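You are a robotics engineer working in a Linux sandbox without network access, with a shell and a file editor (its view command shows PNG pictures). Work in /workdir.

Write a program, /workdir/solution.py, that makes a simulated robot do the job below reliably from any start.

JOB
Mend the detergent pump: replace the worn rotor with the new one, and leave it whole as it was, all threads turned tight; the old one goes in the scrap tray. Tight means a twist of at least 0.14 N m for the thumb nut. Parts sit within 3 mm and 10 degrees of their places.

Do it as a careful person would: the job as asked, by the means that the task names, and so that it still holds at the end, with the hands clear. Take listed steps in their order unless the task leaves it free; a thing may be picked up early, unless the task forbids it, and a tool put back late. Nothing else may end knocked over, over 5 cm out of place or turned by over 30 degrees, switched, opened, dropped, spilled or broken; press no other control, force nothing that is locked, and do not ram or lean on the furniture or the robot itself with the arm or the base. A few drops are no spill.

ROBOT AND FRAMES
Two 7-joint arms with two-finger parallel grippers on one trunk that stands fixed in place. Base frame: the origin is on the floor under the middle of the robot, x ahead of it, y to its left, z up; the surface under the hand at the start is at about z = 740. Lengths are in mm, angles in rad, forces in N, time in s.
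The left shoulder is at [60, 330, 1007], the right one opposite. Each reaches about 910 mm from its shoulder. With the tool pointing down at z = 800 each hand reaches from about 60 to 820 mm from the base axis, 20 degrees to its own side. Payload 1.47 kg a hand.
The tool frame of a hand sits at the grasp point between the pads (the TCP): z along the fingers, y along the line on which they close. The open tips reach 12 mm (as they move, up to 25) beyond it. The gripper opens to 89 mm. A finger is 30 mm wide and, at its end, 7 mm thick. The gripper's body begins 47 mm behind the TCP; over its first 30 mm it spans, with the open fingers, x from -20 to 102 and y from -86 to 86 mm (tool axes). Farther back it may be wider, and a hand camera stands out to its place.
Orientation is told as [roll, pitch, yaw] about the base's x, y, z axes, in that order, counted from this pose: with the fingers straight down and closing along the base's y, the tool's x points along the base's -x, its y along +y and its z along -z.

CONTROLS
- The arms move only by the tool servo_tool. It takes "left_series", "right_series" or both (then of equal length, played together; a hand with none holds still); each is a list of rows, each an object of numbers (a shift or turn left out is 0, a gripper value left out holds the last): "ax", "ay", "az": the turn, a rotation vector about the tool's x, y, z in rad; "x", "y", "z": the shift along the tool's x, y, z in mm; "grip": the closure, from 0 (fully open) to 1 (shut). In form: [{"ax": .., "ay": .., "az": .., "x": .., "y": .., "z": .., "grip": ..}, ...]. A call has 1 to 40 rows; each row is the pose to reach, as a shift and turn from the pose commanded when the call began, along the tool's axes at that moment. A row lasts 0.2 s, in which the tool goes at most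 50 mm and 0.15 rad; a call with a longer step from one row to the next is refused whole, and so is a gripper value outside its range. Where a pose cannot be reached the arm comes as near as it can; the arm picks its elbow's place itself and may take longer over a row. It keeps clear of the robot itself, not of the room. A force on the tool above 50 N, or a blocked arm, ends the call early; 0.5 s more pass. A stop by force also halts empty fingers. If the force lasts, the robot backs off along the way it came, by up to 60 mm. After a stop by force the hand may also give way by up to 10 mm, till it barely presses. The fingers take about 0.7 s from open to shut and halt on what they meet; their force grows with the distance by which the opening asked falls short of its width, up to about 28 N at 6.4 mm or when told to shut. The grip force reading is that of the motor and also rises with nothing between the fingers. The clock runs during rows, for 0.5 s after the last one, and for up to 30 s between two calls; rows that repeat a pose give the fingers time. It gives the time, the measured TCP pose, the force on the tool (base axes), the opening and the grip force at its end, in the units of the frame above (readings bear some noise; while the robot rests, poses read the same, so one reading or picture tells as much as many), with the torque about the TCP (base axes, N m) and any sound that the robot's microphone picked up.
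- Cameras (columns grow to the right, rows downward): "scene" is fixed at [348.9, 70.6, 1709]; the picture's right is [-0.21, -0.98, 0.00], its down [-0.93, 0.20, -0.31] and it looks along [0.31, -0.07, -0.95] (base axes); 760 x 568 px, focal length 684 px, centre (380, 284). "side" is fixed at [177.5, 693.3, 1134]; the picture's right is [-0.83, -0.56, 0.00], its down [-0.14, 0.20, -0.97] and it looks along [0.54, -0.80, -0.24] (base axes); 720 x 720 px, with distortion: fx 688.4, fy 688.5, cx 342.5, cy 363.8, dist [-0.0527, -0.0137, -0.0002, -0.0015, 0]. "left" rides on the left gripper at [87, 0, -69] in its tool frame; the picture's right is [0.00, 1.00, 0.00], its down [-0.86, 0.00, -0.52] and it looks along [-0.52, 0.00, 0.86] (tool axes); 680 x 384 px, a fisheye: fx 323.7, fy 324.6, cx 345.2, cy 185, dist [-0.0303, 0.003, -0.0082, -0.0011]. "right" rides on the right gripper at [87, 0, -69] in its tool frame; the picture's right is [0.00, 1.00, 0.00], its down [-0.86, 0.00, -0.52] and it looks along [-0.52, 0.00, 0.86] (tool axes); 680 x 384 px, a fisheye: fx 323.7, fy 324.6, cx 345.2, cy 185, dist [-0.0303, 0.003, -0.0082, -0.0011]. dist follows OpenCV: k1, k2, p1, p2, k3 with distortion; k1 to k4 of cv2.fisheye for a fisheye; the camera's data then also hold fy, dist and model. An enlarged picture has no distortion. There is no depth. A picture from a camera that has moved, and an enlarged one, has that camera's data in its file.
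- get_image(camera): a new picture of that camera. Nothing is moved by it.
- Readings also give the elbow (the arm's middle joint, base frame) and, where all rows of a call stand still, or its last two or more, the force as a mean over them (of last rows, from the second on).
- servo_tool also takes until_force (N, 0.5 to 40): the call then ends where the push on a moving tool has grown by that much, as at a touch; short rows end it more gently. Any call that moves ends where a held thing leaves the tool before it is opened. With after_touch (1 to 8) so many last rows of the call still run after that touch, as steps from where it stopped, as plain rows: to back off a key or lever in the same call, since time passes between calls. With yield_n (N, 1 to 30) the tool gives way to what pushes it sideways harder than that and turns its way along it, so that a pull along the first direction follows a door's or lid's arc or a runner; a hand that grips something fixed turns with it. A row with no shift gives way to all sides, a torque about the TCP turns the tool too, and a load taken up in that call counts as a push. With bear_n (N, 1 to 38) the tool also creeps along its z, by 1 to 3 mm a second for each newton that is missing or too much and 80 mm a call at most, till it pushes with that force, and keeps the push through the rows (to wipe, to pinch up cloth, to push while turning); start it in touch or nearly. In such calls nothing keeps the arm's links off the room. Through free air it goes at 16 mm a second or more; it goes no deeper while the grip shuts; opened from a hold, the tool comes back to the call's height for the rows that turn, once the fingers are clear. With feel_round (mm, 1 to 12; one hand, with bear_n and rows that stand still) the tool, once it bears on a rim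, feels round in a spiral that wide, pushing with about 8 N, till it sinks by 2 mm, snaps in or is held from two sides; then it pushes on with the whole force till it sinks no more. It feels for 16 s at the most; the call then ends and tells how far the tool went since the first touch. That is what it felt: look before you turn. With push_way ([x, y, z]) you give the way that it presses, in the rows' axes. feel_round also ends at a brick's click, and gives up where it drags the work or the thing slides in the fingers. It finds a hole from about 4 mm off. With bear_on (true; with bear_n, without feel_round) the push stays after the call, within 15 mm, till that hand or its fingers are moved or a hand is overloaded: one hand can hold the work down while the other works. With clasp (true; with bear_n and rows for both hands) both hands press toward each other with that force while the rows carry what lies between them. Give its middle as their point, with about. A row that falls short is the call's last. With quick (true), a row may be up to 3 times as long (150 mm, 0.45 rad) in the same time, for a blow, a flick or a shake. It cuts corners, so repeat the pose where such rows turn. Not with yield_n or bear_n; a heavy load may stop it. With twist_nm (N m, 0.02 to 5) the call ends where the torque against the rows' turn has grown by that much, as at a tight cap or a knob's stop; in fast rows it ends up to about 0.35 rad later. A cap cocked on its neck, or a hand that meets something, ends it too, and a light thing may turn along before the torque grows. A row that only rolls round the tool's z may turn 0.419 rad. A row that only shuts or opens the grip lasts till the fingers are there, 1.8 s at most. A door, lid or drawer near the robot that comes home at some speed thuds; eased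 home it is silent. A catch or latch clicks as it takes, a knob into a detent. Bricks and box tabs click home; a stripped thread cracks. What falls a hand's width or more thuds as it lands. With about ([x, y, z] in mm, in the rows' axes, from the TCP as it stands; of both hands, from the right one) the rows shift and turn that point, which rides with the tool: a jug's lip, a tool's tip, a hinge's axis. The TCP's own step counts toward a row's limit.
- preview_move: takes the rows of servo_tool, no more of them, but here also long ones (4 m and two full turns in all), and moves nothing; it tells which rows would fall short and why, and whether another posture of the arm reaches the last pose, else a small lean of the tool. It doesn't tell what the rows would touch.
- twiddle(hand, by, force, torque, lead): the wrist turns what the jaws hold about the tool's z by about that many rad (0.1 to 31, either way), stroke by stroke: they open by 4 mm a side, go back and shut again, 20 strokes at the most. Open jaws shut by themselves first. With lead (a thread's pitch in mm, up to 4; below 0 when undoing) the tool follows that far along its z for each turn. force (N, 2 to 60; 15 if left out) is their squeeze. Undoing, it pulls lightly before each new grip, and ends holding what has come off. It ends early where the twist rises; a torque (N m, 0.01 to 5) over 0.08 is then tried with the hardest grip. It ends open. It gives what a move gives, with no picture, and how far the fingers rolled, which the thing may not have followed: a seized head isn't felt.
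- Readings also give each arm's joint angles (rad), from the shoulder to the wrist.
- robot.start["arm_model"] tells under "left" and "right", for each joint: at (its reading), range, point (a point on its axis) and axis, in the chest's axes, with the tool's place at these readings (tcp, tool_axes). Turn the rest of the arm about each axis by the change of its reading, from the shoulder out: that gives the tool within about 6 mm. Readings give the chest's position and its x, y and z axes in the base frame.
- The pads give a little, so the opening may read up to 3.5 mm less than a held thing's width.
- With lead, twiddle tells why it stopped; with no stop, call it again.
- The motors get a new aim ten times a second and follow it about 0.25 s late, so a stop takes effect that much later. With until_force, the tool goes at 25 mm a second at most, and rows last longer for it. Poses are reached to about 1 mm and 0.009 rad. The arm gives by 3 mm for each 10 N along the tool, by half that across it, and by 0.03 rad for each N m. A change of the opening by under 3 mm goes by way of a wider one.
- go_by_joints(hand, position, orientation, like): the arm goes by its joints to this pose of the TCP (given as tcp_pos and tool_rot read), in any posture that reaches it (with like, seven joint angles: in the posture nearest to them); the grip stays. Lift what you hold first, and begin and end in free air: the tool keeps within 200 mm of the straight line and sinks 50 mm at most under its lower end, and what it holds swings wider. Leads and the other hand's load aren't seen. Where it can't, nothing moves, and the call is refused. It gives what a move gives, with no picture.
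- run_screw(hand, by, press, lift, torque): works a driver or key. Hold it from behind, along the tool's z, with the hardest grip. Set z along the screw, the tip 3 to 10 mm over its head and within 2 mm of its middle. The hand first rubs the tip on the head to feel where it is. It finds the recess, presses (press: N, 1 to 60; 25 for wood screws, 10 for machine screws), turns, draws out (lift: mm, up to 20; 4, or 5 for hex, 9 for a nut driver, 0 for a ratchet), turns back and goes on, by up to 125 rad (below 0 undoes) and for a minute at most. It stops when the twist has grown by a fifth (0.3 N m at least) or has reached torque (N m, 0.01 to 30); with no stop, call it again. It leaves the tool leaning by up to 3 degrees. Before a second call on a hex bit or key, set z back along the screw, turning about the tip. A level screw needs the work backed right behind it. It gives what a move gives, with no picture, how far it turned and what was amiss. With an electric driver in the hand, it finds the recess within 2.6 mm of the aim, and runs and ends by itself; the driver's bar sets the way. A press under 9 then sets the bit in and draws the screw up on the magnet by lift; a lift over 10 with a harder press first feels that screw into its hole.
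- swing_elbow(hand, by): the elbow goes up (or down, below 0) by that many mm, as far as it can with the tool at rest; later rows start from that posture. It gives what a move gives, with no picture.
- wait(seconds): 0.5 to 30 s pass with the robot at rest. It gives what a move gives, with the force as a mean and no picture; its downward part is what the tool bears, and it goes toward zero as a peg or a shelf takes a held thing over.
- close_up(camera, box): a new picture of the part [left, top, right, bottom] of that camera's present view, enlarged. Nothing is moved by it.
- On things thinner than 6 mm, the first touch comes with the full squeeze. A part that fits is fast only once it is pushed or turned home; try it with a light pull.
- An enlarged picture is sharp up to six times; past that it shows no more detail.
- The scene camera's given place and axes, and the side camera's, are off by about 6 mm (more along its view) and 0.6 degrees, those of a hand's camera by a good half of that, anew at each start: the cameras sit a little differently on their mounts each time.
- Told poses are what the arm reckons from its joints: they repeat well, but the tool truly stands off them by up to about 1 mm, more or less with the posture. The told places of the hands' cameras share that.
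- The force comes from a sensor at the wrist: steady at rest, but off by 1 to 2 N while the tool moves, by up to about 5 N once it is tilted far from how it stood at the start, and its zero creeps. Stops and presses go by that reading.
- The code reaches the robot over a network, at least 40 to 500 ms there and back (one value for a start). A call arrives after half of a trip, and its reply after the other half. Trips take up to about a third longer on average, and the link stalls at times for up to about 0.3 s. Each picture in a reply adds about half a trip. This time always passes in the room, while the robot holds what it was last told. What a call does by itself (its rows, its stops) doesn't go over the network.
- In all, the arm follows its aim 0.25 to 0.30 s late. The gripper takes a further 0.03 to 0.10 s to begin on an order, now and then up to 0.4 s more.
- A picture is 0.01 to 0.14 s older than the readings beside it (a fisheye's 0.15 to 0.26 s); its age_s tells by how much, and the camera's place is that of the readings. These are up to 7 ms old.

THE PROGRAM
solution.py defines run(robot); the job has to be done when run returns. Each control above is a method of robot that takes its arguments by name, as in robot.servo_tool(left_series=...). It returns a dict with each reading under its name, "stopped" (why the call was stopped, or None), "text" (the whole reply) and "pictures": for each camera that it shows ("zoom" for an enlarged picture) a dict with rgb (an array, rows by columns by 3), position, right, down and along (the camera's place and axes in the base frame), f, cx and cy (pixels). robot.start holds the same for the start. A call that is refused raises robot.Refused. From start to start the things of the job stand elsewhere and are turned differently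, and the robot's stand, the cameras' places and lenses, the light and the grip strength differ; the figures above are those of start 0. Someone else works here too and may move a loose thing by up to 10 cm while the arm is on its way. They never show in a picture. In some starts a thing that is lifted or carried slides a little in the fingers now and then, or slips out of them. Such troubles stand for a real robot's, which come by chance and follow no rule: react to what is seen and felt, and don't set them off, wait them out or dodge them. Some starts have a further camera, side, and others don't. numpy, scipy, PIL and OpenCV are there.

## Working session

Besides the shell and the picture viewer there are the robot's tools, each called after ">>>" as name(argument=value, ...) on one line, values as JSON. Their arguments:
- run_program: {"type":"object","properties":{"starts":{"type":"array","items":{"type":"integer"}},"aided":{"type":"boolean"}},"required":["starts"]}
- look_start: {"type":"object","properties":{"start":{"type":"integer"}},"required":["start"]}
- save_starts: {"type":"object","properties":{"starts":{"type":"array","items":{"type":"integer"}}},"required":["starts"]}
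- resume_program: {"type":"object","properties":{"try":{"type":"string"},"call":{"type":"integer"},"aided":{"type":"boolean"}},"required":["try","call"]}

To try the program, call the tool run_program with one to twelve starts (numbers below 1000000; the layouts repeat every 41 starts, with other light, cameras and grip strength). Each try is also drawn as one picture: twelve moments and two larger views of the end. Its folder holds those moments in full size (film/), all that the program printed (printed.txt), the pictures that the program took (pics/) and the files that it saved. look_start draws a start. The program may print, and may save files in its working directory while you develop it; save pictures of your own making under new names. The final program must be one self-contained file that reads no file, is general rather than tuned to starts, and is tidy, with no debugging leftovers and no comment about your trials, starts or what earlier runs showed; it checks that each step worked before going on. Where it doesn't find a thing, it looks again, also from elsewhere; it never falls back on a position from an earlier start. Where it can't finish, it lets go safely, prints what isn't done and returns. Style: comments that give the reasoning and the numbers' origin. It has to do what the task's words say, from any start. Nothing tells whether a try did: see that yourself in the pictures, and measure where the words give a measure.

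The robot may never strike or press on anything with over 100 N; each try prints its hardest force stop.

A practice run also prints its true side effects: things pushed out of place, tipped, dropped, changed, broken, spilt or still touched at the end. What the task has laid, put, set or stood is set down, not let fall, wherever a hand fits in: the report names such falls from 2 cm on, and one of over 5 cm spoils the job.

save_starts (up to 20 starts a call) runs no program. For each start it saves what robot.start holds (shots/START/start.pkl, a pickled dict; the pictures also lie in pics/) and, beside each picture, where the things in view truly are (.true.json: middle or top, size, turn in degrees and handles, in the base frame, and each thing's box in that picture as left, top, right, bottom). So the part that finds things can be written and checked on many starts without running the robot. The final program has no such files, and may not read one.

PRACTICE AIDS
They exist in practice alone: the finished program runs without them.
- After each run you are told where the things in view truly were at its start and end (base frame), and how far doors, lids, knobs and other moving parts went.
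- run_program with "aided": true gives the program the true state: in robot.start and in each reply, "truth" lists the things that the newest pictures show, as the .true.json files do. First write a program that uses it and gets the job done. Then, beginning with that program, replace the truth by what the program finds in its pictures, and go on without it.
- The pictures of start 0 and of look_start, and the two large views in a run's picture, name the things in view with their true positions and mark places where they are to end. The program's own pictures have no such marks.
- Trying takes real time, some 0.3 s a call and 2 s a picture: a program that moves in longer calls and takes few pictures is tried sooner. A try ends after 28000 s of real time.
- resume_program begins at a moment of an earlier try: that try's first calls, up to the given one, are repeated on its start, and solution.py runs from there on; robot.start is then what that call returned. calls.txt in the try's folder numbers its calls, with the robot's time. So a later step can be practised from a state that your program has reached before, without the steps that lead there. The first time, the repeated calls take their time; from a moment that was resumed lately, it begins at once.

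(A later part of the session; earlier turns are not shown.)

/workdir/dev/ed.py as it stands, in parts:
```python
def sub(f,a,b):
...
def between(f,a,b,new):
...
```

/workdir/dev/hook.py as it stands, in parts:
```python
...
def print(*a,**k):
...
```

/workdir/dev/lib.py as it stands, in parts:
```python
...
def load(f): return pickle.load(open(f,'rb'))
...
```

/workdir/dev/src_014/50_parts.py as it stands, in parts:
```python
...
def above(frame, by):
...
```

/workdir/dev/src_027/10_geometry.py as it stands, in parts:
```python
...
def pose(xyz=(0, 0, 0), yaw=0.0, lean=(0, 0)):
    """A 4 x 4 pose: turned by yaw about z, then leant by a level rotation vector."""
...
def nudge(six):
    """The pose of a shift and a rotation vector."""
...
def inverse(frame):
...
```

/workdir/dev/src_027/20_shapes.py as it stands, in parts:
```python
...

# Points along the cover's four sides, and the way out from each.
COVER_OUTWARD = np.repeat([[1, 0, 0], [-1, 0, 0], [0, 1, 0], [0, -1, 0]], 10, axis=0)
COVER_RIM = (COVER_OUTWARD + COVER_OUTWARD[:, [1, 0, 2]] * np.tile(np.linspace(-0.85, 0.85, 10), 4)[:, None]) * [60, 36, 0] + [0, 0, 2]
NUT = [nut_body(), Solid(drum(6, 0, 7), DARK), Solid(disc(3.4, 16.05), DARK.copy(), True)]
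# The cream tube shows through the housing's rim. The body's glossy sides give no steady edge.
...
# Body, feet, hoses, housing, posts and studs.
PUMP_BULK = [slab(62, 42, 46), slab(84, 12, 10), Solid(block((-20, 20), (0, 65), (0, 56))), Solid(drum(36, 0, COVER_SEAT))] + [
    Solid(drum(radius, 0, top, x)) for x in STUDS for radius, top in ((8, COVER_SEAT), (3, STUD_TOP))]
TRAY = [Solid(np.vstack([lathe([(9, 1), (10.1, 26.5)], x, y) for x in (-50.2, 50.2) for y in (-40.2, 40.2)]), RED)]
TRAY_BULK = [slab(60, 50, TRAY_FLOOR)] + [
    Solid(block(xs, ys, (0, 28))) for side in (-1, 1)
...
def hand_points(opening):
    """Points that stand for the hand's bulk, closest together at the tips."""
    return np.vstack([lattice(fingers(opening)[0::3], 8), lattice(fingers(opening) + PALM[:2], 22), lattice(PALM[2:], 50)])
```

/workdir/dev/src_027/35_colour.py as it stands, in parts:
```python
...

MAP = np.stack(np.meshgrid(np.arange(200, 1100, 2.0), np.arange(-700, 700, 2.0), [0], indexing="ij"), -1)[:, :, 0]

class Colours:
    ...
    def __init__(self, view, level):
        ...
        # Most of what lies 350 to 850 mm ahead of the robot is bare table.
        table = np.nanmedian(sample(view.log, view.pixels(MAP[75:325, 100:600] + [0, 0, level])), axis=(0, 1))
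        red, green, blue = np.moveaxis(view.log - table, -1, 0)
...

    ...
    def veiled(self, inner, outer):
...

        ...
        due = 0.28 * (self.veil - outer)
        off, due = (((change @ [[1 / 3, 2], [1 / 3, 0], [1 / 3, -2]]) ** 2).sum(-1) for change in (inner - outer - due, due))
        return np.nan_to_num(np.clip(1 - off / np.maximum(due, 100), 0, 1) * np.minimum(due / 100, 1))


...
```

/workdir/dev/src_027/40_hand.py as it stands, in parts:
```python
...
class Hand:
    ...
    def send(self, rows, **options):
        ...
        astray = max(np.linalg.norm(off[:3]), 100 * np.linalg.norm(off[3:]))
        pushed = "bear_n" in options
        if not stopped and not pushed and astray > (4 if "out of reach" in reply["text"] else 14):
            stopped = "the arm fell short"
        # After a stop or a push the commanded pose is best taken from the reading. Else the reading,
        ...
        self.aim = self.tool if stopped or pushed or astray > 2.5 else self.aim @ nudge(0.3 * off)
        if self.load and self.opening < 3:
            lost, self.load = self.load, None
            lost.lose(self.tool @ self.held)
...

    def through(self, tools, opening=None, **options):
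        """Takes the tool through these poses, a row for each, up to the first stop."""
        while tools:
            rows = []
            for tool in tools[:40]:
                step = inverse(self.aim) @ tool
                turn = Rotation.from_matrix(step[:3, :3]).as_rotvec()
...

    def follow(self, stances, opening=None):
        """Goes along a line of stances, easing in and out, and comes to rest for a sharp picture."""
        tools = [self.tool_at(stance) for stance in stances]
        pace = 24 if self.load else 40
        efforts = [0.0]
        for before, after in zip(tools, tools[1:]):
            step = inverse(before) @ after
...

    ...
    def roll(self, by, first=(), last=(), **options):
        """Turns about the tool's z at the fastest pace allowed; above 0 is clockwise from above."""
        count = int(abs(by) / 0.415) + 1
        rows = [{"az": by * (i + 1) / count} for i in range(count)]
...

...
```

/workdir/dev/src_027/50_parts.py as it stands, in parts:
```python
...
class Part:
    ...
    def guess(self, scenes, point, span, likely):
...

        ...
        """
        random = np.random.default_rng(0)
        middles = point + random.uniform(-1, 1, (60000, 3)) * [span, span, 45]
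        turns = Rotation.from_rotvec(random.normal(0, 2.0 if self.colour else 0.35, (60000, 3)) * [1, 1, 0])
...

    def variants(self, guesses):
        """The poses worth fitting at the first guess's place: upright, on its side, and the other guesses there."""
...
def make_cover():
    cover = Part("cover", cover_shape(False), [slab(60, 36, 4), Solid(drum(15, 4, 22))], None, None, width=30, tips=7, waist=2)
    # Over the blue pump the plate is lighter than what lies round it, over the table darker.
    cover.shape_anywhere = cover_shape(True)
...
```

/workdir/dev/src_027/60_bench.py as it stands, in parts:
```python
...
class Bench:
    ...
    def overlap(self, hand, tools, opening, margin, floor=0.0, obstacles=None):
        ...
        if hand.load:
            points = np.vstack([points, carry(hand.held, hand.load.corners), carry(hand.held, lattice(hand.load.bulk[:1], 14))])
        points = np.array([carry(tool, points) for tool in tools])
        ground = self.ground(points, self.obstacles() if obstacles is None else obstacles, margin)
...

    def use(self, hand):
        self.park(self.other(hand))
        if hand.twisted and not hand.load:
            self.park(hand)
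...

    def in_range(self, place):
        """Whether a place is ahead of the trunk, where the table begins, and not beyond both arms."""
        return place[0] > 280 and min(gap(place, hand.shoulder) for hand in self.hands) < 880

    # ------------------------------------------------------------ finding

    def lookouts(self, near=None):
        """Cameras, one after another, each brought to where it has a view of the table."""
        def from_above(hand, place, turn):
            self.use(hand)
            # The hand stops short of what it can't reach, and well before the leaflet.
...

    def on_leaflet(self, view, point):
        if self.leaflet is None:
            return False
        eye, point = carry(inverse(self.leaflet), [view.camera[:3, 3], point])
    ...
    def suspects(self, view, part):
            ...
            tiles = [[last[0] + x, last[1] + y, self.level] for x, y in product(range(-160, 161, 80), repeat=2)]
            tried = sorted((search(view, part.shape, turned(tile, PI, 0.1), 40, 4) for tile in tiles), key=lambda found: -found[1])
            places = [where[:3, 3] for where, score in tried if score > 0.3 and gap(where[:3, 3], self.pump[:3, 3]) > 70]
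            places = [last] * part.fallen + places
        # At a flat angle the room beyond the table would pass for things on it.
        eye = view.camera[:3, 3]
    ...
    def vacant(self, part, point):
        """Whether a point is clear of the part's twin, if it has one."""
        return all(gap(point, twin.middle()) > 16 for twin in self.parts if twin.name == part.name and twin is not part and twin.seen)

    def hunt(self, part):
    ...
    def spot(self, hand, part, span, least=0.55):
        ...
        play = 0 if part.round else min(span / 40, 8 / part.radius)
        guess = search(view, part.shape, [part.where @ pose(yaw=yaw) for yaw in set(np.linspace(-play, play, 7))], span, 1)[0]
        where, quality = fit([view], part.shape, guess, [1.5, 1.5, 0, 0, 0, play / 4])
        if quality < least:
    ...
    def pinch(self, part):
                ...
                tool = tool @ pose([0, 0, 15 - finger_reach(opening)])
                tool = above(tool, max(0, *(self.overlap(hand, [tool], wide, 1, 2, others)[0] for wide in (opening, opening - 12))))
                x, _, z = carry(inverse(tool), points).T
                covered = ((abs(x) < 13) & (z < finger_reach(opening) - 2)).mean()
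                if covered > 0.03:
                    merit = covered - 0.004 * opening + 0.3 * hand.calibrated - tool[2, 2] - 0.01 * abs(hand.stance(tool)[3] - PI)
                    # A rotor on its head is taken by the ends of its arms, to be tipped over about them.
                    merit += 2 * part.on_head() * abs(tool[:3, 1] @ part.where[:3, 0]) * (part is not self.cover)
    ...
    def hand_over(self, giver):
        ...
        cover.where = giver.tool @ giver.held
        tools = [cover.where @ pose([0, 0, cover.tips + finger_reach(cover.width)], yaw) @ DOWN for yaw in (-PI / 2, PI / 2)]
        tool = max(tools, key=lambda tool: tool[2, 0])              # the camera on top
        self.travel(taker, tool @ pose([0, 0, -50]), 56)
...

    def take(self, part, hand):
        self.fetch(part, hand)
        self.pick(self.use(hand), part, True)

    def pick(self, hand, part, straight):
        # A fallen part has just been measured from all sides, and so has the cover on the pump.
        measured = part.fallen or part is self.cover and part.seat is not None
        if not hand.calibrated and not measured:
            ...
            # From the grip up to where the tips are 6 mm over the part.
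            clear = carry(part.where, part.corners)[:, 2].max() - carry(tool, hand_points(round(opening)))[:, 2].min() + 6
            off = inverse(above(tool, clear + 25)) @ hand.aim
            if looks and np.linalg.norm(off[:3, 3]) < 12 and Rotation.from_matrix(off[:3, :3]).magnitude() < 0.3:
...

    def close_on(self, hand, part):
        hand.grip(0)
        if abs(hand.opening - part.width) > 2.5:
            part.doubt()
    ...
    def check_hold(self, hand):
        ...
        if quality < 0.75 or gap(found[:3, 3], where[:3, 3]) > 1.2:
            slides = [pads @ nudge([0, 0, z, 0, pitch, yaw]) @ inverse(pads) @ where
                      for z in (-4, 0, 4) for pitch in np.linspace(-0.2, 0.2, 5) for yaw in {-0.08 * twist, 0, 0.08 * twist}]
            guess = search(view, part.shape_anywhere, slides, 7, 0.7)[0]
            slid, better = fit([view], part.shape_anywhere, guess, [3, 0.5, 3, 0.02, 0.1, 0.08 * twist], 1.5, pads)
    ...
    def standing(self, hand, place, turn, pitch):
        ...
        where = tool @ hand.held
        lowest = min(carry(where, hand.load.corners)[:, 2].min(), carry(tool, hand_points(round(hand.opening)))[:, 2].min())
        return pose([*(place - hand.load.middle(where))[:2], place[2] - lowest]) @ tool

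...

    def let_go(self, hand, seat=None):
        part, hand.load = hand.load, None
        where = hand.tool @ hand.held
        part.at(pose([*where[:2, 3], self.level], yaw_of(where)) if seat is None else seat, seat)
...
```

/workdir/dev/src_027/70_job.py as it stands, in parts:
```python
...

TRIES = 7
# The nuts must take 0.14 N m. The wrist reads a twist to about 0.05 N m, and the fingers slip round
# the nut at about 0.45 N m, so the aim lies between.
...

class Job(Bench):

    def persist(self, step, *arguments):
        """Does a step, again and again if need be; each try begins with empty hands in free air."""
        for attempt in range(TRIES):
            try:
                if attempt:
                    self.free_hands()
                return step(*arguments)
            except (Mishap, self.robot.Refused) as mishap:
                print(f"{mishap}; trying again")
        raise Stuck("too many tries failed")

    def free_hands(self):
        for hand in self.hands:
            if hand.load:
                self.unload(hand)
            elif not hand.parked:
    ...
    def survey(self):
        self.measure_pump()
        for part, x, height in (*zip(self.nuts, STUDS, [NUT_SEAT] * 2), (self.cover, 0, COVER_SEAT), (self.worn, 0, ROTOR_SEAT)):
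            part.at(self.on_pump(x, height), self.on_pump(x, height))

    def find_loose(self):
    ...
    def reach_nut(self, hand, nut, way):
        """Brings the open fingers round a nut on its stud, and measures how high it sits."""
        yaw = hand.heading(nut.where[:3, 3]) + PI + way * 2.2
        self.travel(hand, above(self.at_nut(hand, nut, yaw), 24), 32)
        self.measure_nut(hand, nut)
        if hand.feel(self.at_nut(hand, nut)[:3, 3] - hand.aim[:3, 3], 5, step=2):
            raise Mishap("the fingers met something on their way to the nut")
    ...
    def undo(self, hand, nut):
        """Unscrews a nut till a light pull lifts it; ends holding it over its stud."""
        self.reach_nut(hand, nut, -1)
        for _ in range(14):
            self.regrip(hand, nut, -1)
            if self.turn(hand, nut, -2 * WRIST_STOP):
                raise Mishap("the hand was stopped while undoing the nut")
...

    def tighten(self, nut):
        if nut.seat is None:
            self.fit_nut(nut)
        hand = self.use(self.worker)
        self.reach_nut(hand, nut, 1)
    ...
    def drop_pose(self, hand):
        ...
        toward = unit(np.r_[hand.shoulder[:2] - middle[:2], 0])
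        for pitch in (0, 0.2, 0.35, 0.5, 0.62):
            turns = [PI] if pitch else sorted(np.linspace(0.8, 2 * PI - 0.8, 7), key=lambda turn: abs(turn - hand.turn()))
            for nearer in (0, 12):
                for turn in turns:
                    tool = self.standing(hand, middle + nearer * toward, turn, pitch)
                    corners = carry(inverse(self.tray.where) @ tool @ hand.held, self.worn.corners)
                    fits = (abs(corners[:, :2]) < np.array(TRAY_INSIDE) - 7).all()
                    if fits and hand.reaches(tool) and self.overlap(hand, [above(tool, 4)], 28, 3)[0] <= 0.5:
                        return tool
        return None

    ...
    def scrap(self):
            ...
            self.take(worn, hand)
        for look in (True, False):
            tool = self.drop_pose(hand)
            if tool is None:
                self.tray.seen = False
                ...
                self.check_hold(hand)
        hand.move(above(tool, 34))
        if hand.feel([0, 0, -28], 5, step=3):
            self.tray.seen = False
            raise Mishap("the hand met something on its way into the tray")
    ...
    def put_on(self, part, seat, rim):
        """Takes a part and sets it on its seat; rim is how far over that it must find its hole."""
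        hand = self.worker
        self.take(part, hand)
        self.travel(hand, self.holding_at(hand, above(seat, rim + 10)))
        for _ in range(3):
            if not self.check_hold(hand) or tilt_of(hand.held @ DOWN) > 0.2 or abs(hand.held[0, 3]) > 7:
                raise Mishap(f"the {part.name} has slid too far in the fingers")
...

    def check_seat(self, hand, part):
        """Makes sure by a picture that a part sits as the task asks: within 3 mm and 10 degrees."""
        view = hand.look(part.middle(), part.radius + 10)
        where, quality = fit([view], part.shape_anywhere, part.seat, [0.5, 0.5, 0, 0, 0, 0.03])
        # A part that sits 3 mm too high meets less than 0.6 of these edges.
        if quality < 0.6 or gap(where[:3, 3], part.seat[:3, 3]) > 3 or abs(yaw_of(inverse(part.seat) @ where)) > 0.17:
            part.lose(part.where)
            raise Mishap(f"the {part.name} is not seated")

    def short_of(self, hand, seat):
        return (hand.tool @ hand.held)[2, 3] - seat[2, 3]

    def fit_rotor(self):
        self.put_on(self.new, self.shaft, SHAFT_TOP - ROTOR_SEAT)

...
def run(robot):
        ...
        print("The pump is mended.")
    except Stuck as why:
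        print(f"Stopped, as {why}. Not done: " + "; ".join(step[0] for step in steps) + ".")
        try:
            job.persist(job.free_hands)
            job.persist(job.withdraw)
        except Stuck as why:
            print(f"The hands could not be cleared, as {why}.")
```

```bash
cd /workdir && cat > src/00_head.py <<'E'
"""Mends the detergent pump: swaps its worn rotor for the new one and closes it up again.

The arm nearer to the pump does the work. It undoes both thumb nuts and lifts off the clear cover,
sets them down on bare table, stands the worn rotor in the scrap tray, fits the new one on the
shaft, puts the cover back and turns the nuts tight. The other arm helps with what is out of reach.

Things are found by their colour in a wide picture, and then measured by fitting their shapes to
the edges in enlarged pictures. Every contact is felt for, and each step is checked by sight, touch
or the fingers' opening. A step that fails raises Mishap and is begun again; a part that has slipped
or been moved is looked for from several sides, and stood up again if need be.

Lengths are in mm, angles in rad, forces in N and twists in N m.
"""
from functools import lru_cache
from itertools import product

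import cv2
import numpy as np
from scipy import ndimage
from scipy.optimize import least_squares
from scipy.spatial import ConvexHull
from scipy.spatial.transform import Rotation

PI = np.pi
E
cat > /tmp/e1.py <<'E'
exec(open('/workdir/dev/ed.py').read())
# ---- shapes
between('20_shapes.py','# Points along the cover\'s four sides','NUT = [nut_body()','''# Ten points along each of the cover's four sides, and the way out from each.
COVER_OUTWARD = np.repeat([[1, 0, 0], [-1, 0, 0], [0, 1, 0], [0, -1, 0]], 10, axis=0)
COVER_ALONG = COVER_OUTWARD[:, [1, 0, 2]] * np.tile(np.linspace(-0.85, 0.85, 10), 4)[:, None]
COVER_RIM = (COVER_OUTWARD + COVER_ALONG) * [60, 36, 0] + [0, 0, 2]
''')
between('20_shapes.py','PUMP_BULK = [','TRAY = [','''PUMP_BULK = [slab(62, 42, 46), slab(84, 12, 10), Solid(block((-20, 20), (0, 65), (0, 56))),
             Solid(drum(36, 0, COVER_SEAT)),
             *(Solid(drum(radius, 0, top, x)) for x in STUDS for radius, top in ((8, COVER_SEAT), (3, STUD_TOP)))]
''')
sub('20_shapes.py','''    return np.vstack([lattice(fingers(opening)[0::3], 8), lattice(fingers(opening) + PALM[:2], 22), lattice(PALM[2:], 50)])''',
'''    pieces = fingers(opening)
    return np.vstack([lattice(pieces[0::3], 8), lattice(pieces + PALM[:2], 22), lattice(PALM[2:], 50)])''')
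# ---- colour
sub('35_colour.py','MAP = np.stack(','# The places on the table where things may be, 2 mm apart, as far as the arms reach.\nMAP = np.stack(')
sub('35_colour.py','MAP[75:325, 100:600]','MAP[75:325]')
sub('35_colour.py','''        off, due = (((change @ [[1 / 3, 2], [1 / 3, 0], [1 / 3, -2]]) ** 2).sum(-1) for change in (inner - outer - due, due))
''','''        light_and_hue = [[1 / 3, 2], [1 / 3, 0], [1 / 3, -2]]
        off, due = (((change @ light_and_hue) ** 2).sum(-1) for change in (inner - outer - due, due))
''')
# ---- parts
between('50_parts.py','        random = np.random.default_rng(0)\n        middles = point','    def variants(','''        random, count = np.random.default_rng(0), 60000
        middles = point + random.uniform(-1, 1, (count, 3)) * [span, span, 45]
        # The flat cover lies about level; the others may lie anyhow.
        turns = Rotation.from_rotvec(random.normal(0, 2.0 if self.colour else 0.35, (count, 3)) * [1, 1, 0])
        turns = turns * Rotation.from_rotvec(random.uniform(0, PI, (count, 1)) * [0, 0, 1])
        batches = [slice(first, first + 4000) for first in range(0, count, 4000)]
        scores = np.concatenate([self.likeness(scenes, middles[batch], turns[batch], 8) for batch in batches])
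        best = np.argsort(-scores)[:60]
        for width in np.geomspace(8, 1.5, 20):
            shakes = random.normal(0, 0.7 * width, (60, 50, 6)) * random.uniform(0.2, 1, (60, 50, 1))
            shakes[:, 0] = 0
            shakes, best = shakes.reshape(-1, 6), best.repeat(50)
            middles = middles[best] + shakes[:, :3]
            turns = Rotation.from_rotvec(shakes[:, 3:] / self.radius) * turns[best]
            scores = self.likeness(scenes, middles, turns, width)
            best = scores.reshape(60, 50).argmax(1) + 50 * np.arange(60)
        foot = pose([0, 0, -self.height / 2])
        poses = np.array([nudge(np.r_[middles[i], turns[i].as_rotvec()]) @ foot for i in best] + likely)
        middles = np.array([self.middle(where) for where in poses])
        return poses[np.argsort(-self.likeness(scenes, middles, Rotation.from_matrix(poses[:, :3, :3]), 1.5))]

''')
sub('50_parts.py','''    cover = Part("cover", cover_shape(False), [slab(60, 36, 4), Solid(drum(15, 4, 22))], None, None, width=30, tips=7, waist=2)
''','''    # It is gripped by its knob, with the tips 3 mm over the plate.
    bulk = [slab(60, 36, 4), Solid(drum(15, 4, 22))]
    cover = Part("cover", cover_shape(False), bulk, None, None, width=30, tips=7, waist=2)
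''')
# ---- bench
B='60_bench.py'
sub(B,'''            points = np.vstack([points, carry(hand.held, hand.load.corners), carry(hand.held, lattice(hand.load.bulk[:1], 14))])
''','''            load = np.vstack([hand.load.corners, lattice(hand.load.bulk[:1], 14)])
            points = np.vstack([points, carry(hand.held, load)])
''')
between(B,'    def in_range(self, place):','    # ------------------------------------------------------------ finding\n','''    def in_range(self, place):
        """Whether a place is on the table and not beyond both arms.

        The table begins ahead of the trunk and ends 700 mm to each side of the pump. A hand needs
        140 mm of that to turn in, or it would come near the wall.
        """
        return (place[0] > 280 and abs(place[1] - self.pump[1, 3]) < 560
                and min(gap(place, hand.shoulder) for hand in self.hands) < 880)

''')
sub(B,'''            tried = sorted((search(view, part.shape, turned(tile, PI, 0.1), 40, 4) for tile in tiles), key=lambda found: -found[1])
            places = [where[:3, 3] for where, score in tried if score > 0.3 and gap(where[:3, 3], self.pump[:3, 3]) > 70]
            places = [last] * part.fallen + places
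''','''            tried = [search(view, part.shape, turned(tile, PI, 0.1), 40, 4) for tile in tiles]
            places = [where[:3, 3] for where, score in sorted(tried, key=lambda found: -found[1]) if score > 0.3]
            places = [last] * part.fallen + [place for place in places if gap(place, self.pump[:3, 3]) > 70]
''')
sub(B,'''        return all(gap(point, twin.middle()) > 16 for twin in self.parts if twin.name == part.name and twin is not part and twin.seen)
''','''        twins = [other for other in self.parts if other.name == part.name and other is not part]
        return all(gap(point, twin.middle()) > 16 for twin in twins if twin.seen)
''')
sub(B,'''        guess = search(view, part.shape, [part.where @ pose(yaw=yaw) for yaw in set(np.linspace(-play, play, 7))], span, 1)[0]
''','''        poses = [part.where @ pose(yaw=yaw) for yaw in np.unique(np.linspace(-play, play, 7))]
        guess = search(view, part.shape, poses, span, 1)[0]
''')
sub(B,'''                tool = above(tool, max(0, *(self.overlap(hand, [tool], wide, 1, 2, others)[0] for wide in (opening, opening - 12))))
''','''                lifts = [self.overlap(hand, [tool], wide, 1, 2, others)[0] for wide in (opening, opening - 12)]
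                tool = above(tool, max(0, *lifts))
''')
sub(B,'''                    merit = covered - 0.004 * opening + 0.3 * hand.calibrated - tool[2, 2] - 0.01 * abs(hand.stance(tool)[3] - PI)
''','''                    # Best is a deep and narrow pinch from straight above, by a hand whose camera is known.
                    merit = covered - 0.004 * opening - tool[2, 2] + 0.3 * hand.calibrated
                    merit -= 0.01 * abs(hand.stance(tool)[3] - PI)
''')
sub(B,'''        tools = [cover.where @ pose([0, 0, cover.tips + finger_reach(cover.width)], yaw) @ DOWN for yaw in (-PI / 2, PI / 2)]
''','''        knob = [0, 0, cover.tips + finger_reach(cover.width)]
        tools = [cover.where @ pose(knob, yaw) @ DOWN for yaw in (-PI / 2, PI / 2)]
''')
sub(B,'''            clear = carry(part.where, part.corners)[:, 2].max() - carry(tool, hand_points(round(opening)))[:, 2].min() + 6
''','''            tips = carry(tool, hand_points(round(opening)))[:, 2].min()
            clear = carry(part.where, part.corners)[:, 2].max() - tips + 6
''')
sub(B,'''            slides = [pads @ nudge([0, 0, z, 0, pitch, yaw]) @ inverse(pads) @ where
                      for z in (-4, 0, 4) for pitch in np.linspace(-0.2, 0.2, 5) for yaw in {-0.08 * twist, 0, 0.08 * twist}]
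''','''            # It has slid along the pads, or swung between them.
            ways = product((-4, 0, 4), np.linspace(-0.2, 0.2, 5), {-0.08 * twist, 0, 0.08 * twist})
            slides = [pads @ nudge([0, 0, z, 0, pitch, yaw]) @ inverse(pads) @ where for z, pitch, yaw in ways]
''')
sub(B,'''        lowest = min(carry(where, hand.load.corners)[:, 2].min(), carry(tool, hand_points(round(hand.opening)))[:, 2].min())
''','''        lowest = np.vstack([carry(where, hand.load.corners), carry(tool, hand_points(round(hand.opening)))])[:, 2].min()
''')
# ---- job
J='70_job.py'
sub(J,'''        self.measure_pump()
        for part, x, height in (*zip(self.nuts, STUDS, [NUT_SEAT] * 2), (self.cover, 0, COVER_SEAT), (self.worn, 0, ROTOR_SEAT)):
            part.at(self.on_pump(x, height), self.on_pump(x, height))
''','''        """Measures the pump, and with it the parts that are fitted to it."""
        self.measure_pump()
        seats = [(nut, self.on_pump(x, NUT_SEAT)) for nut, x in zip(self.nuts, STUDS)]
        seats += [(self.cover, self.on_pump(0, COVER_SEAT)), (self.worn, self.on_pump(0, ROTOR_SEAT))]
        for part, seat in seats:
            part.at(seat, seat)
''')
sub(J,'''        for pitch in (0, 0.2, 0.35, 0.5, 0.62):
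            turns = [PI] if pitch else sorted(np.linspace(0.8, 2 * PI - 0.8, 7), key=lambda turn: abs(turn - hand.turn()))
            for nearer in (0, 12):
                for turn in turns:
                    tool = self.standing(hand, middle + nearer * toward, turn, pitch)
                    corners = carry(inverse(self.tray.where) @ tool @ hand.held, self.worn.corners)
                    fits = (abs(corners[:, :2]) < np.array(TRAY_INSIDE) - 7).all()
                    if fits and hand.reaches(tool) and self.overlap(hand, [above(tool, 4)], 28, 3)[0] <= 0.5:
                        return tool
''','''        turns = sorted(np.linspace(0.8, 2 * PI - 0.8, 7), key=lambda turn: abs(turn - hand.turn()))
        for pitch, nearer in product((0, 0.2, 0.35, 0.5, 0.62), (0, 12)):
            for turn in [PI] if pitch else turns:
                tool = self.standing(hand, middle + nearer * toward, turn, pitch)
                corners = carry(inverse(self.tray.where) @ tool @ hand.held, self.worn.corners)
                fits = (abs(corners[:, :2]) < np.array(TRAY_INSIDE) - 7).all()
                if fits and hand.reaches(tool) and self.overlap(hand, [above(tool, 4)], 28, 3)[0] <= 0.5:
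                    return tool
''')
between(J,'    def check_seat(','    def short_of(','''    def check_seat(self, hand, part):
        """Makes sure by a picture that a part sits as the task asks: within 3 mm and 10 degrees.

        Its height was felt as it went on. The clear cover shows little more than half of its outline
        against the pump.
        """
        view = hand.look(part.middle(), part.radius + 10)
        where, quality = fit([view], part.shape_anywhere, part.seat, [0.5, 0.5, 0, 0, 0, 0.03])
        off = inverse(part.seat) @ where
        if quality < 0.52 or np.linalg.norm(off[:2, 3]) > 3 or abs(yaw_of(off)) > np.radians(10):
            part.lose(part.where)
            raise Mishap(f"the {part.name} is not seated")

''')
sub(J,'''class Job(Bench):

''','''class Job(Bench):
    """The steps of the job. Each can be begun again from whatever state a mishap has left."""

    def __init__(self, robot):
        super().__init__(robot)
        self.shaft = self.pump               # the rotor's seat, once the worn one has shown how it is turned

''')
E
python /tmp/e1.py; awk 'length>120{print FILENAME":"FNR": "$0}' src/*.py; grep -n 'shaft' src/*.py
```

```text
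src/00_head.py:5:shaft, puts the cover back and turns the nuts tight. The other arm helps with what is out of reach.
src/70_job.py:16:        self.shaft = self.pump               # the rotor's seat, once the worn one has shown how it is turned
src/70_job.py:204:            # The shaft is square, so the new rotor must go on turned just as this one was.
src/70_job.py:205:            self.shaft = pose(worn.seat[:3, 3], yaw_of(worn.where))
src/70_job.py:269:        self.put_on(self.new, self.shaft, SHAFT_TOP - ROTOR_SEAT)
```

```bash
cd /workdir && cat > /tmp/e2.py <<'E'
exec(open('/workdir/dev/ed.py').read())
J='70_job.py'; B='60_bench.py'; H='40_hand.py'
sub('00_head.py','from scipy.spatial import ConvexHull\n','from scipy.spatial import ConvexHull, QhullError\n')
sub(J,"        self.shaft = self.pump               # the rotor's seat, once the worn one has shown how it is turned\n",
      "        self.shaft = None                    # the rotor's seat\n")
sub(J,'''        seats = [(nut, self.on_pump(x, NUT_SEAT)) for nut, x in zip(self.nuts, STUDS)]
        seats += [(self.cover, self.on_pump(0, COVER_SEAT)), (self.worn, self.on_pump(0, ROTOR_SEAT))]
        for part, seat in seats:
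''','''        self.shaft = self.on_pump(0, ROTOR_SEAT)
        nuts = [(nut, self.on_pump(x, NUT_SEAT)) for nut, x in zip(self.nuts, STUDS)]
        for part, seat in (*nuts, (self.cover, self.on_pump(0, COVER_SEAT)), (self.worn, self.shaft)):
''')
sub(J,'''TRIES = 7
''','''TRIES = 7                # of each step; a slip uses up one, and finding the part again may take more
''')
sub(J,'''            except (Mishap, self.robot.Refused) as mishap:
                print(f"{mishap}; trying again")
''','''            # The last two come of fitting a shape to a picture that shows too little of it.
            except (Mishap, self.robot.Refused, ValueError, QhullError) as mishap:
                print(f"{mishap}; trying again")
''')
sub(J,'''    def free_hands(self):
        for hand in self.hands:
''','''    def free_hands(self):
        """Puts down what is held, and takes the fingers up out of the work."""
        for hand in self.hands:
''')
sub(J,'''        """Brings the open fingers round a nut on its stud, and measures how high it sits."""
        yaw''','''        """Brings the open fingers round a nut on its stud, and measures how high it sits.

        The wrist arrives wound back for a stroke that way (1 tightens).
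        """
        yaw''')
sub(J,'''        self.reach_nut(hand, nut, -1)
        for _ in range(14):
''','''        self.reach_nut(hand, nut, -1)
        # The thread is about six turns long, which takes seven strokes; twice that allows for slipping.
        for _ in range(14):
''')
sub(J,'''    def tighten(self, nut):
        if nut.seat is None:
''','''    def tighten(self, nut):
        """Has a nut on its stud and tight: run down in long strokes, which a rising twist ends, then snugged."""
        if nut.seat is None:
''')
sub(J,'''        for look in (True, False):
            tool = self.drop_pose(hand)
''','''        # The pose is worked out twice: to get a look at the tray, and then from what that look showed.
        for look in (True, False):
            tool = self.drop_pose(hand)
''')
sub(J,'''        hand.move(above(tool, 34))
        if hand.feel([0, 0, -28], 5, step=3):
''','''        hand.move(above(tool, 34))                   # the tray's wall stands 24 mm over its floor
        if hand.feel([0, 0, -28], 5, step=3):
''')
sub(J,'''        """Takes a part and sets it on its seat; rim is how far over that it must find its hole."""
''','''        """Takes a part and sets it on its seat; rim is how far over that it must find its hole.

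        The holes have under a millimetre of play, so the hold is measured just before. If the part
        still lands on the rim, it is felt round; if that fails, it is lifted and measured again.
        """
''')
sub(J,'''    def short_of(self, hand, seat):
''','''    def short_of(self, hand, seat):
        """How far the load still is over its seat."""
''')
sub(J,'''    except Stuck as why:
        print(f"Stopped, as {why}. Not done: " + "; ".join(step[0] for step in steps) + ".")
        try:
            job.persist(job.free_hands)
            job.persist(job.withdraw)
        except Stuck as why:
            print(f"The hands could not be cleared, as {why}.")
''','''    except Exception as why:                         # whatever the cause, the hands have to let go
        print(f"Stopped: {why}. Not done: " + "; ".join(step[0] for step in steps) + ".")
        try:
            job.persist(job.free_hands)
            job.persist(job.withdraw)
        except Stuck as why:
            print(f"The hands could not be cleared: {why}.")
''')
sub(H,'''        """Goes along a line of stances, easing in and out, and comes to rest for a sharp picture."""
''','''        """Goes along a line of stances, easing in and out, and comes to rest for a sharp picture.

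        A row may be 50 mm and 0.15 rad long; a load goes at half that pace, so as not to be shaken.
        """
''')
sub(H,'''        """Turns about the tool's z at the fastest pace allowed; above 0 is clockwise from above."""
''','''        """Turns about the tool's z at the fastest pace, 0.419 rad a row; above 0 is clockwise from above."""
''')
sub(H,'''        """Takes the tool through these poses, a row for each, up to the first stop."""
''','''        """Takes the tool through these poses, a row for each, up to the first stop.

        A call holds 40 rows at most, and is cut short of half a turn, where a rotation vector flips.
        """
''')
sub(H,'''        pushed = "bear_n" in options
''','''        pushed = "bear_n" in options
        # Poses are reached to about 1 mm, and under load the arm gives by several more.
''')
sub(H,'''        if self.load and self.opening < 3:
''','''        if self.load and self.opening < 3:           # the thinnest hold, on the cover's plate, is 4 mm
''')
sub(B,'''    def use(self, hand):
''','''    def use(self, hand):
        """Makes a hand ready for work, with the other one out of its way."""
''')
sub(B,'''    def on_leaflet(self, view, point):
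''','''    def on_leaflet(self, view, point):
        """Whether what shows at that point's place in a view is only printed on the leaflet."""
''')
sub(B,'''    def take(self, part, hand):
''','''    def take(self, part, hand):
        """Has the part in that hand's straight grip, wherever and however it lay."""
''')
sub(B,'''    def pick(self, hand, part, straight):
''','''    def pick(self, hand, part, straight):
        """Goes over a part, measures it afresh, feels its way down round it and shuts on it."""
''')
sub(B,'''    def close_on(self, hand, part):
''','''    def close_on(self, hand, part):
        """Shuts the fingers; their opening tells whether they have the part by its grip."""
''')
sub(B,'''    def let_go(self, hand, seat=None):
''','''    def let_go(self, hand, seat=None):
        """Opens a little, notes where the part now stands, and draws back clear of it."""
''')
E
python /tmp/e2.py; awk 'length>120{print FILENAME":"FNR": "$0}' src/*.py; dev/build.sh
python - <<'E'
import ast,re,collections
s=''.join(open('/workdir/src/'+f).read() for f in sorted(__import__('os').listdir('/workdir/src')) if f.endswith('.py'))
t=ast.parse(s)
names=collections.Counter()
for n in ast.walk(t):
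    if isinstance(n,ast.Name) and isinstance(n.ctx,ast.Load): names[n.id]+=1
    if isinstance(n,ast.Attribute) and isinstance(n.ctx,ast.Load): names[n.attr]+=1
defs=set()
for n in ast.walk(t):
    if isinstance(n,(ast.FunctionDef,ast.ClassDef)): defs.add(n.name)
    if isinstance(n,ast.Name) and isinstance(n.ctx,ast.Store): defs.add(n.id)
    if isinstance(n,ast.Attribute) and isinstance(n.ctx,ast.Store): defs.add(n.attr)
    if isinstance(n,ast.alias): defs.add((n.asname or n.name))
    if isinstance(n,ast.arg): defs.add(n.arg)
print('unused',[d for d in defs if not names[d]])
import builtins
loads={n.id for n in ast.walk(t) if isinstance(n,ast.Name) and isinstance(n.ctx,ast.Load)}
print('undefined',[l for l in loads if l not in defs and not hasattr(builtins,l)])
E
```

```text
1915 solution.py
unused ['_']
undefined ['mishap', 'why']
```

>>> run_program(starts=[57,58,59,60,129,131,133,135,137,138], aided=true)

```text
start 57: the program ran to its end; ended at 522 s after 281 calls; force stops 0; side effects: none; picture: runs/028_start57/film.png
truly, at the start (base frame, mm): new rotor middle [666.0, -43.0, 753.0], turned -102.0 degrees; pump cover middle [620.0, 160.0, 809.0], turned -90.0 degrees; thumb nut middle [620.0, 208.0, 810.0], turned -90.0 degrees; thumb nut middle [620.0, 112.0, 810.0], turned -90.0 degrees; worn rotor middle [620.0, 160.0, 799.0], turned -90.0 degrees; scrap tray top [518.0, -18.0, 744.0], turned -44.0 degrees; scrap tray middle [518.0, -18.0, 754.0], turned -44.0 degrees
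truly, at the end (base frame, mm): new rotor middle [620.0, 160.0, 799.0], turned -90.0 degrees; pump cover middle [620.0, 161.0, 809.0], turned -90.0 degrees; thumb nut middle [620.0, 208.0, 810.0], turned 47.0 degrees; thumb nut middle [620.0, 112.0, 810.0], turned -174.0 degrees; worn rotor middle [517.0, -18.0, 756.0], turned -127.0 degrees; scrap tray top [518.0, -18.0, 744.0], turned -44.0 degrees
The pump is mended.
t 521.5 views 34

start 58: the program ran to its end; ended at 533 s after 277 calls; force stops 0; side effects: none; picture: runs/028_start58/film.png
truly, at the start (base frame, mm): new rotor middle [570.0, 352.0, 753.0], turned -44.0 degrees; pump cover middle [570.0, 210.0, 809.0], turned -90.0 degrees; thumb nut middle [570.0, 258.0, 810.0], turned -90.0 degrees; thumb nut middle [570.0, 162.0, 810.0], turned -90.0 degrees; worn rotor middle [570.0, 210.0, 799.0], turned -90.0 degrees; scrap tray top [681.0, 3.0, 744.0], turned -53.0 degrees; scrap tray middle [681.0, 3.0, 754.0], turned -53.0 degrees
truly, at the end (base frame, mm): new rotor middle [570.0, 210.0, 799.0], turned -90.0 degrees; pump cover middle [570.0, 209.0, 809.0], turned -90.0 degrees; thumb nut middle [570.0, 258.0, 810.0], turned -114.0 degrees; thumb nut middle [570.0, 162.0, 810.0], turned 11.0 degrees; worn rotor middle [680.0, 3.0, 756.0], turned -117.0 degrees; scrap tray top [681.0, 3.0, 744.0], turned -53.0 degrees
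The pump is mended.
t 533.1 views 34

start 59: the program ran to its end; ended at 571 s after 284 calls; force stops 0; side effects: none; picture: runs/028_start59/film.png
truly, at the start (base frame, mm): new rotor middle [472.0, 192.0, 753.0], turned -70.0 degrees; pump cover middle [570.0, 160.0, 809.0], turned -90.0 degrees; thumb nut middle [570.0, 208.0, 810.0], turned -90.0 degrees; thumb nut middle [570.0, 112.0, 810.0], turned -90.0 degrees; worn rotor middle [570.0, 160.0, 799.0], turned -90.0 degrees; scrap tray top [582.0, -159.0, 744.0], turned -136.0 degrees; scrap tray middle [582.0, -159.0, 754.0], turned -136.0 degrees
truly, at the end (base frame, mm): new rotor middle [570.0, 160.0, 799.0], turned -90.0 degrees; pump cover middle [571.0, 160.0, 809.0], turned -90.0 degrees; thumb nut middle [570.0, 208.0, 810.0], turned 30.0 degrees; thumb nut middle [570.0, 112.0, 810.0], turned 32.0 degrees; worn rotor middle [574.0, -150.0, 756.0], turned -132.0 degrees; scrap tray top [582.0, -159.0, 744.0], turned -136.0 degrees; scrap tray middle [582.0, -159.0, 754.0], turned -136.0 degrees
The pump is mended.
t 570.5 views 35

start 60: the program ran to its end; ended at 598 s after 315 calls; force stops 0; side effects: none; picture: runs/028_start60/film.png
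truly, at the start (base frame, mm): new rotor middle [700.0, -177.0, 753.0], turned -26.0 degrees; pump cover middle [620.0, 160.0, 809.0], turned -90.0 degrees; thumb nut middle [620.0, 208.0, 810.0], turned -90.0 degrees; thumb nut middle [620.0, 112.0, 810.0], turned -90.0 degrees; worn rotor middle [620.0, 160.0, 799.0], turned -90.0 degrees; scrap tray top [725.0, -42.0, 744.0], turned -94.0 degrees; scrap tray middle [725.0, -42.0, 754.0], turned -94.0 degrees
truly, at the end (base frame, mm): new rotor middle [620.0, 160.0, 799.0], turned -90.0 degrees; pump cover middle [621.0, 160.0, 809.0], turned -90.0 degrees; thumb nut middle [620.0, 208.0, 810.0], turned 48.0 degrees; thumb nut middle [620.0, 112.0, 810.0], turned 18.0 degrees; worn rotor middle [722.0, -40.0, 756.0], turned -29.0 degrees; scrap tray top [725.0, -42.0, 744.0], turned -94.0 degrees
the pump is not where it was seen; trying again
The pump is mended.
t 597.9 views 41

start 129: the program ran to its end; ended at 109 s after 48 calls; force stops 0; side effects: none; picture: runs/028_start129/film.png
truly, at the start (base frame, mm): new rotor middle [542.0, -6.0, 753.0], turned 39.0 degrees; pump cover middle [570.0, 160.0, 809.0], turned -90.0 degrees; thumb nut middle [570.0, 208.0, 810.0], turned -90.0 degrees; thumb nut middle [570.0, 112.0, 810.0], turned -90.0 degrees; worn rotor middle [570.0, 160.0, 799.0], turned -90.0 degrees; scrap tray top [636.0, -135.0, 744.0], turned -72.0 degrees; scrap tray middle [636.0, -135.0, 754.0], turned -72.0 degrees
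truly, at the end (base frame, mm): new rotor middle [542.0, -6.0, 753.0], turned 39.0 degrees; pump cover middle [570.0, 160.0, 809.0], turned -90.0 degrees; thumb nut middle [570.0, 208.0, 810.0], turned -90.0 degrees; thumb nut middle [570.0, 112.0, 810.0], turned -90.0 degrees; worn rotor middle [570.0, 160.0, 799.0], turned -90.0 degrees; scrap tray top [636.0, -135.0, 744.0], turned -72.0 degrees
the pump is not where it was seen; trying again
the pump is not where it was seen; trying again
the pump is not where it was seen; trying again
the pump is not where it was seen; trying again
the pump is not where it was seen; trying again
the pump is not where it was seen; trying again
the pump is not where it was seen; trying again
Stopped: too many tries failed. Not done: measure the pump; find the new rotor and the tray; take off the first nut; take off the second nut; take off the cover; put the worn rotor in the scrap tray; fit the new rotor; fit the cover; fit and tighten the first nut; fit and tighten the second nut; draw the hands back.
t 109.4 views 0

start 131: the program ran to its end; ended at 580 s after 283 calls; force stops 0; side effects: none; picture: runs/028_start131/film.png
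truly, at the start (base frame, mm): new rotor middle [600.0, 312.0, 753.0], turned 112.0 degrees; pump cover middle [570.0, 160.0, 809.0], turned -90.0 degrees; thumb nut middle [570.0, 208.0, 810.0], turned -90.0 degrees; thumb nut middle [570.0, 112.0, 810.0], turned -90.0 degrees; worn rotor middle [570.0, 160.0, 799.0], turned -90.0 degrees; scrap tray top [575.0, -118.0, 744.0], turned -89.0 degrees; scrap tray middle [575.0, -118.0, 754.0], turned -89.0 degrees
truly, at the end (base frame, mm): new rotor middle [570.0, 160.0, 799.0], turned 90.0 degrees; pump cover middle [570.0, 159.0, 809.0], turned -90.0 degrees; thumb nut middle [570.0, 208.0, 810.0], turned 175.0 degrees; thumb nut middle [570.0, 112.0, 810.0], turned 13.0 degrees; worn rotor middle [575.0, -117.0, 756.0], turned -130.0 degrees; scrap tray top [575.0, -118.0, 744.0], turned -89.0 degrees
the cover is not where it was; trying again
The pump is mended.
t 580.3 views 36

start 133: the program ran to its end; ended at 595 s after 280 calls; force stops 0; side effects: none; picture: runs/028_start133/film.png
truly, at the start (base frame, mm): new rotor middle [481.0, -71.0, 753.0], turned -6.0 degrees; pump cover middle [570.0, 160.0, 809.0], turned -90.0 degrees; thumb nut middle [570.0, 208.0, 810.0], turned -90.0 degrees; thumb nut middle [570.0, 112.0, 810.0], turned -90.0 degrees; worn rotor middle [570.0, 160.0, 799.0], turned -90.0 degrees; scrap tray top [614.0, -33.0, 744.0], turned -85.0 degrees; scrap tray middle [614.0, -33.0, 754.0], turned -85.0 degrees
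truly, at the end (base frame, mm): new rotor middle [570.0, 160.0, 799.0], turned 90.0 degrees; pump cover middle [570.0, 159.0, 809.0], turned -90.0 degrees; thumb nut middle [570.0, 208.0, 810.0], turned 172.0 degrees; thumb nut middle [570.0, 112.0, 810.0], turned -27.0 degrees; worn rotor middle [616.0, -33.0, 756.0], turned -123.0 degrees; scrap tray top [614.0, -33.0, 744.0], turned -85.0 degrees
The pump is mended.
t 594.5 views 34

start 135: the program ran to its end; ended at 878 s after 399 calls; force stops 0; side effects: none; picture: runs/028_start135/film.png
truly, at the start (base frame, mm): new rotor middle [696.0, 316.0, 753.0], turned 73.0 degrees; pump cover middle [570.0, 260.0, 809.0], turned -90.0 degrees; thumb nut middle [570.0, 308.0, 810.0], turned -90.0 degrees; thumb nut middle [570.0, 212.0, 810.0], turned -90.0 degrees; worn rotor middle [570.0, 260.0, 799.0], turned -90.0 degrees; scrap tray top [607.0, 8.0, 744.0], turned 23.0 degrees; scrap tray middle [607.0, 8.0, 754.0], turned 23.0 degrees
truly, at the end (base frame, mm): new rotor middle [570.0, 260.0, 799.0], turned 90.0 degrees; pump cover middle [571.0, 259.0, 809.0], turned -90.0 degrees; thumb nut middle [570.0, 308.0, 810.0], turned -110.0 degrees; thumb nut middle [570.0, 212.0, 810.0], turned 151.0 degrees; worn rotor middle [607.0, 8.0, 756.0], turned -120.0 degrees; scrap tray top [607.0, 8.0, 744.0], turned 23.0 degrees
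the thumb nut is not where it was; trying again
the thumb nut slipped out of the fingers; trying again
The pump is mended.
t 877.5 views 49

start 137: the program ran to its end; ended at 786 s after 343 calls; force stops 0; side effects: none; picture: runs/028_start137/film.png
truly, at the start (base frame, mm): new rotor middle [557.0, -117.0, 753.0], turned -15.0 degrees; pump cover middle [620.0, 60.0, 809.0], turned -90.0 degrees; thumb nut middle [620.0, 108.0, 810.0], turned -90.0 degrees; thumb nut middle [620.0, 12.0, 810.0], turned -90.0 degrees; worn rotor middle [620.0, 60.0, 799.0], turned -90.0 degrees; scrap tray top [682.0, -187.0, 744.0], turned 95.0 degrees; scrap tray middle [682.0, -187.0, 754.0], turned 95.0 degrees
truly, at the end (base frame, mm): new rotor middle [620.0, 60.0, 799.0], turned 90.0 degrees; pump cover middle [621.0, 60.0, 809.0], turned -90.0 degrees; thumb nut middle [620.0, 108.0, 810.0], turned 52.0 degrees; thumb nut middle [620.0, 12.0, 810.0], turned 69.0 degrees; worn rotor middle [673.0, -182.0, 756.0], turned -41.0 degrees; scrap tray top [682.0, -187.0, 744.0], turned 95.0 degrees
the worn rotor slipped out of the fingers; trying again
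The pump is mended.
t 786.0 views 41

start 138: the program ran to its end; ended at 603 s after 297 calls; force stops 0; side effects: none; picture: runs/028_start138/film.png
truly, at the start (base frame, mm): new rotor middle [744.0, -174.0, 753.0], turned -10.0 degrees; pump cover middle [670.0, 110.0, 809.0], turned -90.0 degrees; thumb nut middle [670.0, 158.0, 810.0], turned -90.0 degrees; thumb nut middle [670.0, 62.0, 810.0], turned -90.0 degrees; worn rotor middle [670.0, 110.0, 799.0], turned -90.0 degrees; scrap tray top [789.0, 31.0, 744.0], turned 80.0 degrees
truly, at the end (base frame, mm): new rotor middle [670.0, 110.0, 799.0], turned -90.0 degrees; pump cover middle [671.0, 110.0, 809.0], turned -90.0 degrees; thumb nut middle [670.0, 158.0, 810.0], turned 49.0 degrees; thumb nut middle [670.0, 62.0, 810.0], turned 70.0 degrees; worn rotor middle [787.0, 31.0, 756.0], turned -23.0 degrees; scrap tray top [789.0, 31.0, 744.0], turned 80.0 degrees
The pump is mended.
t 603.4 views 41
```

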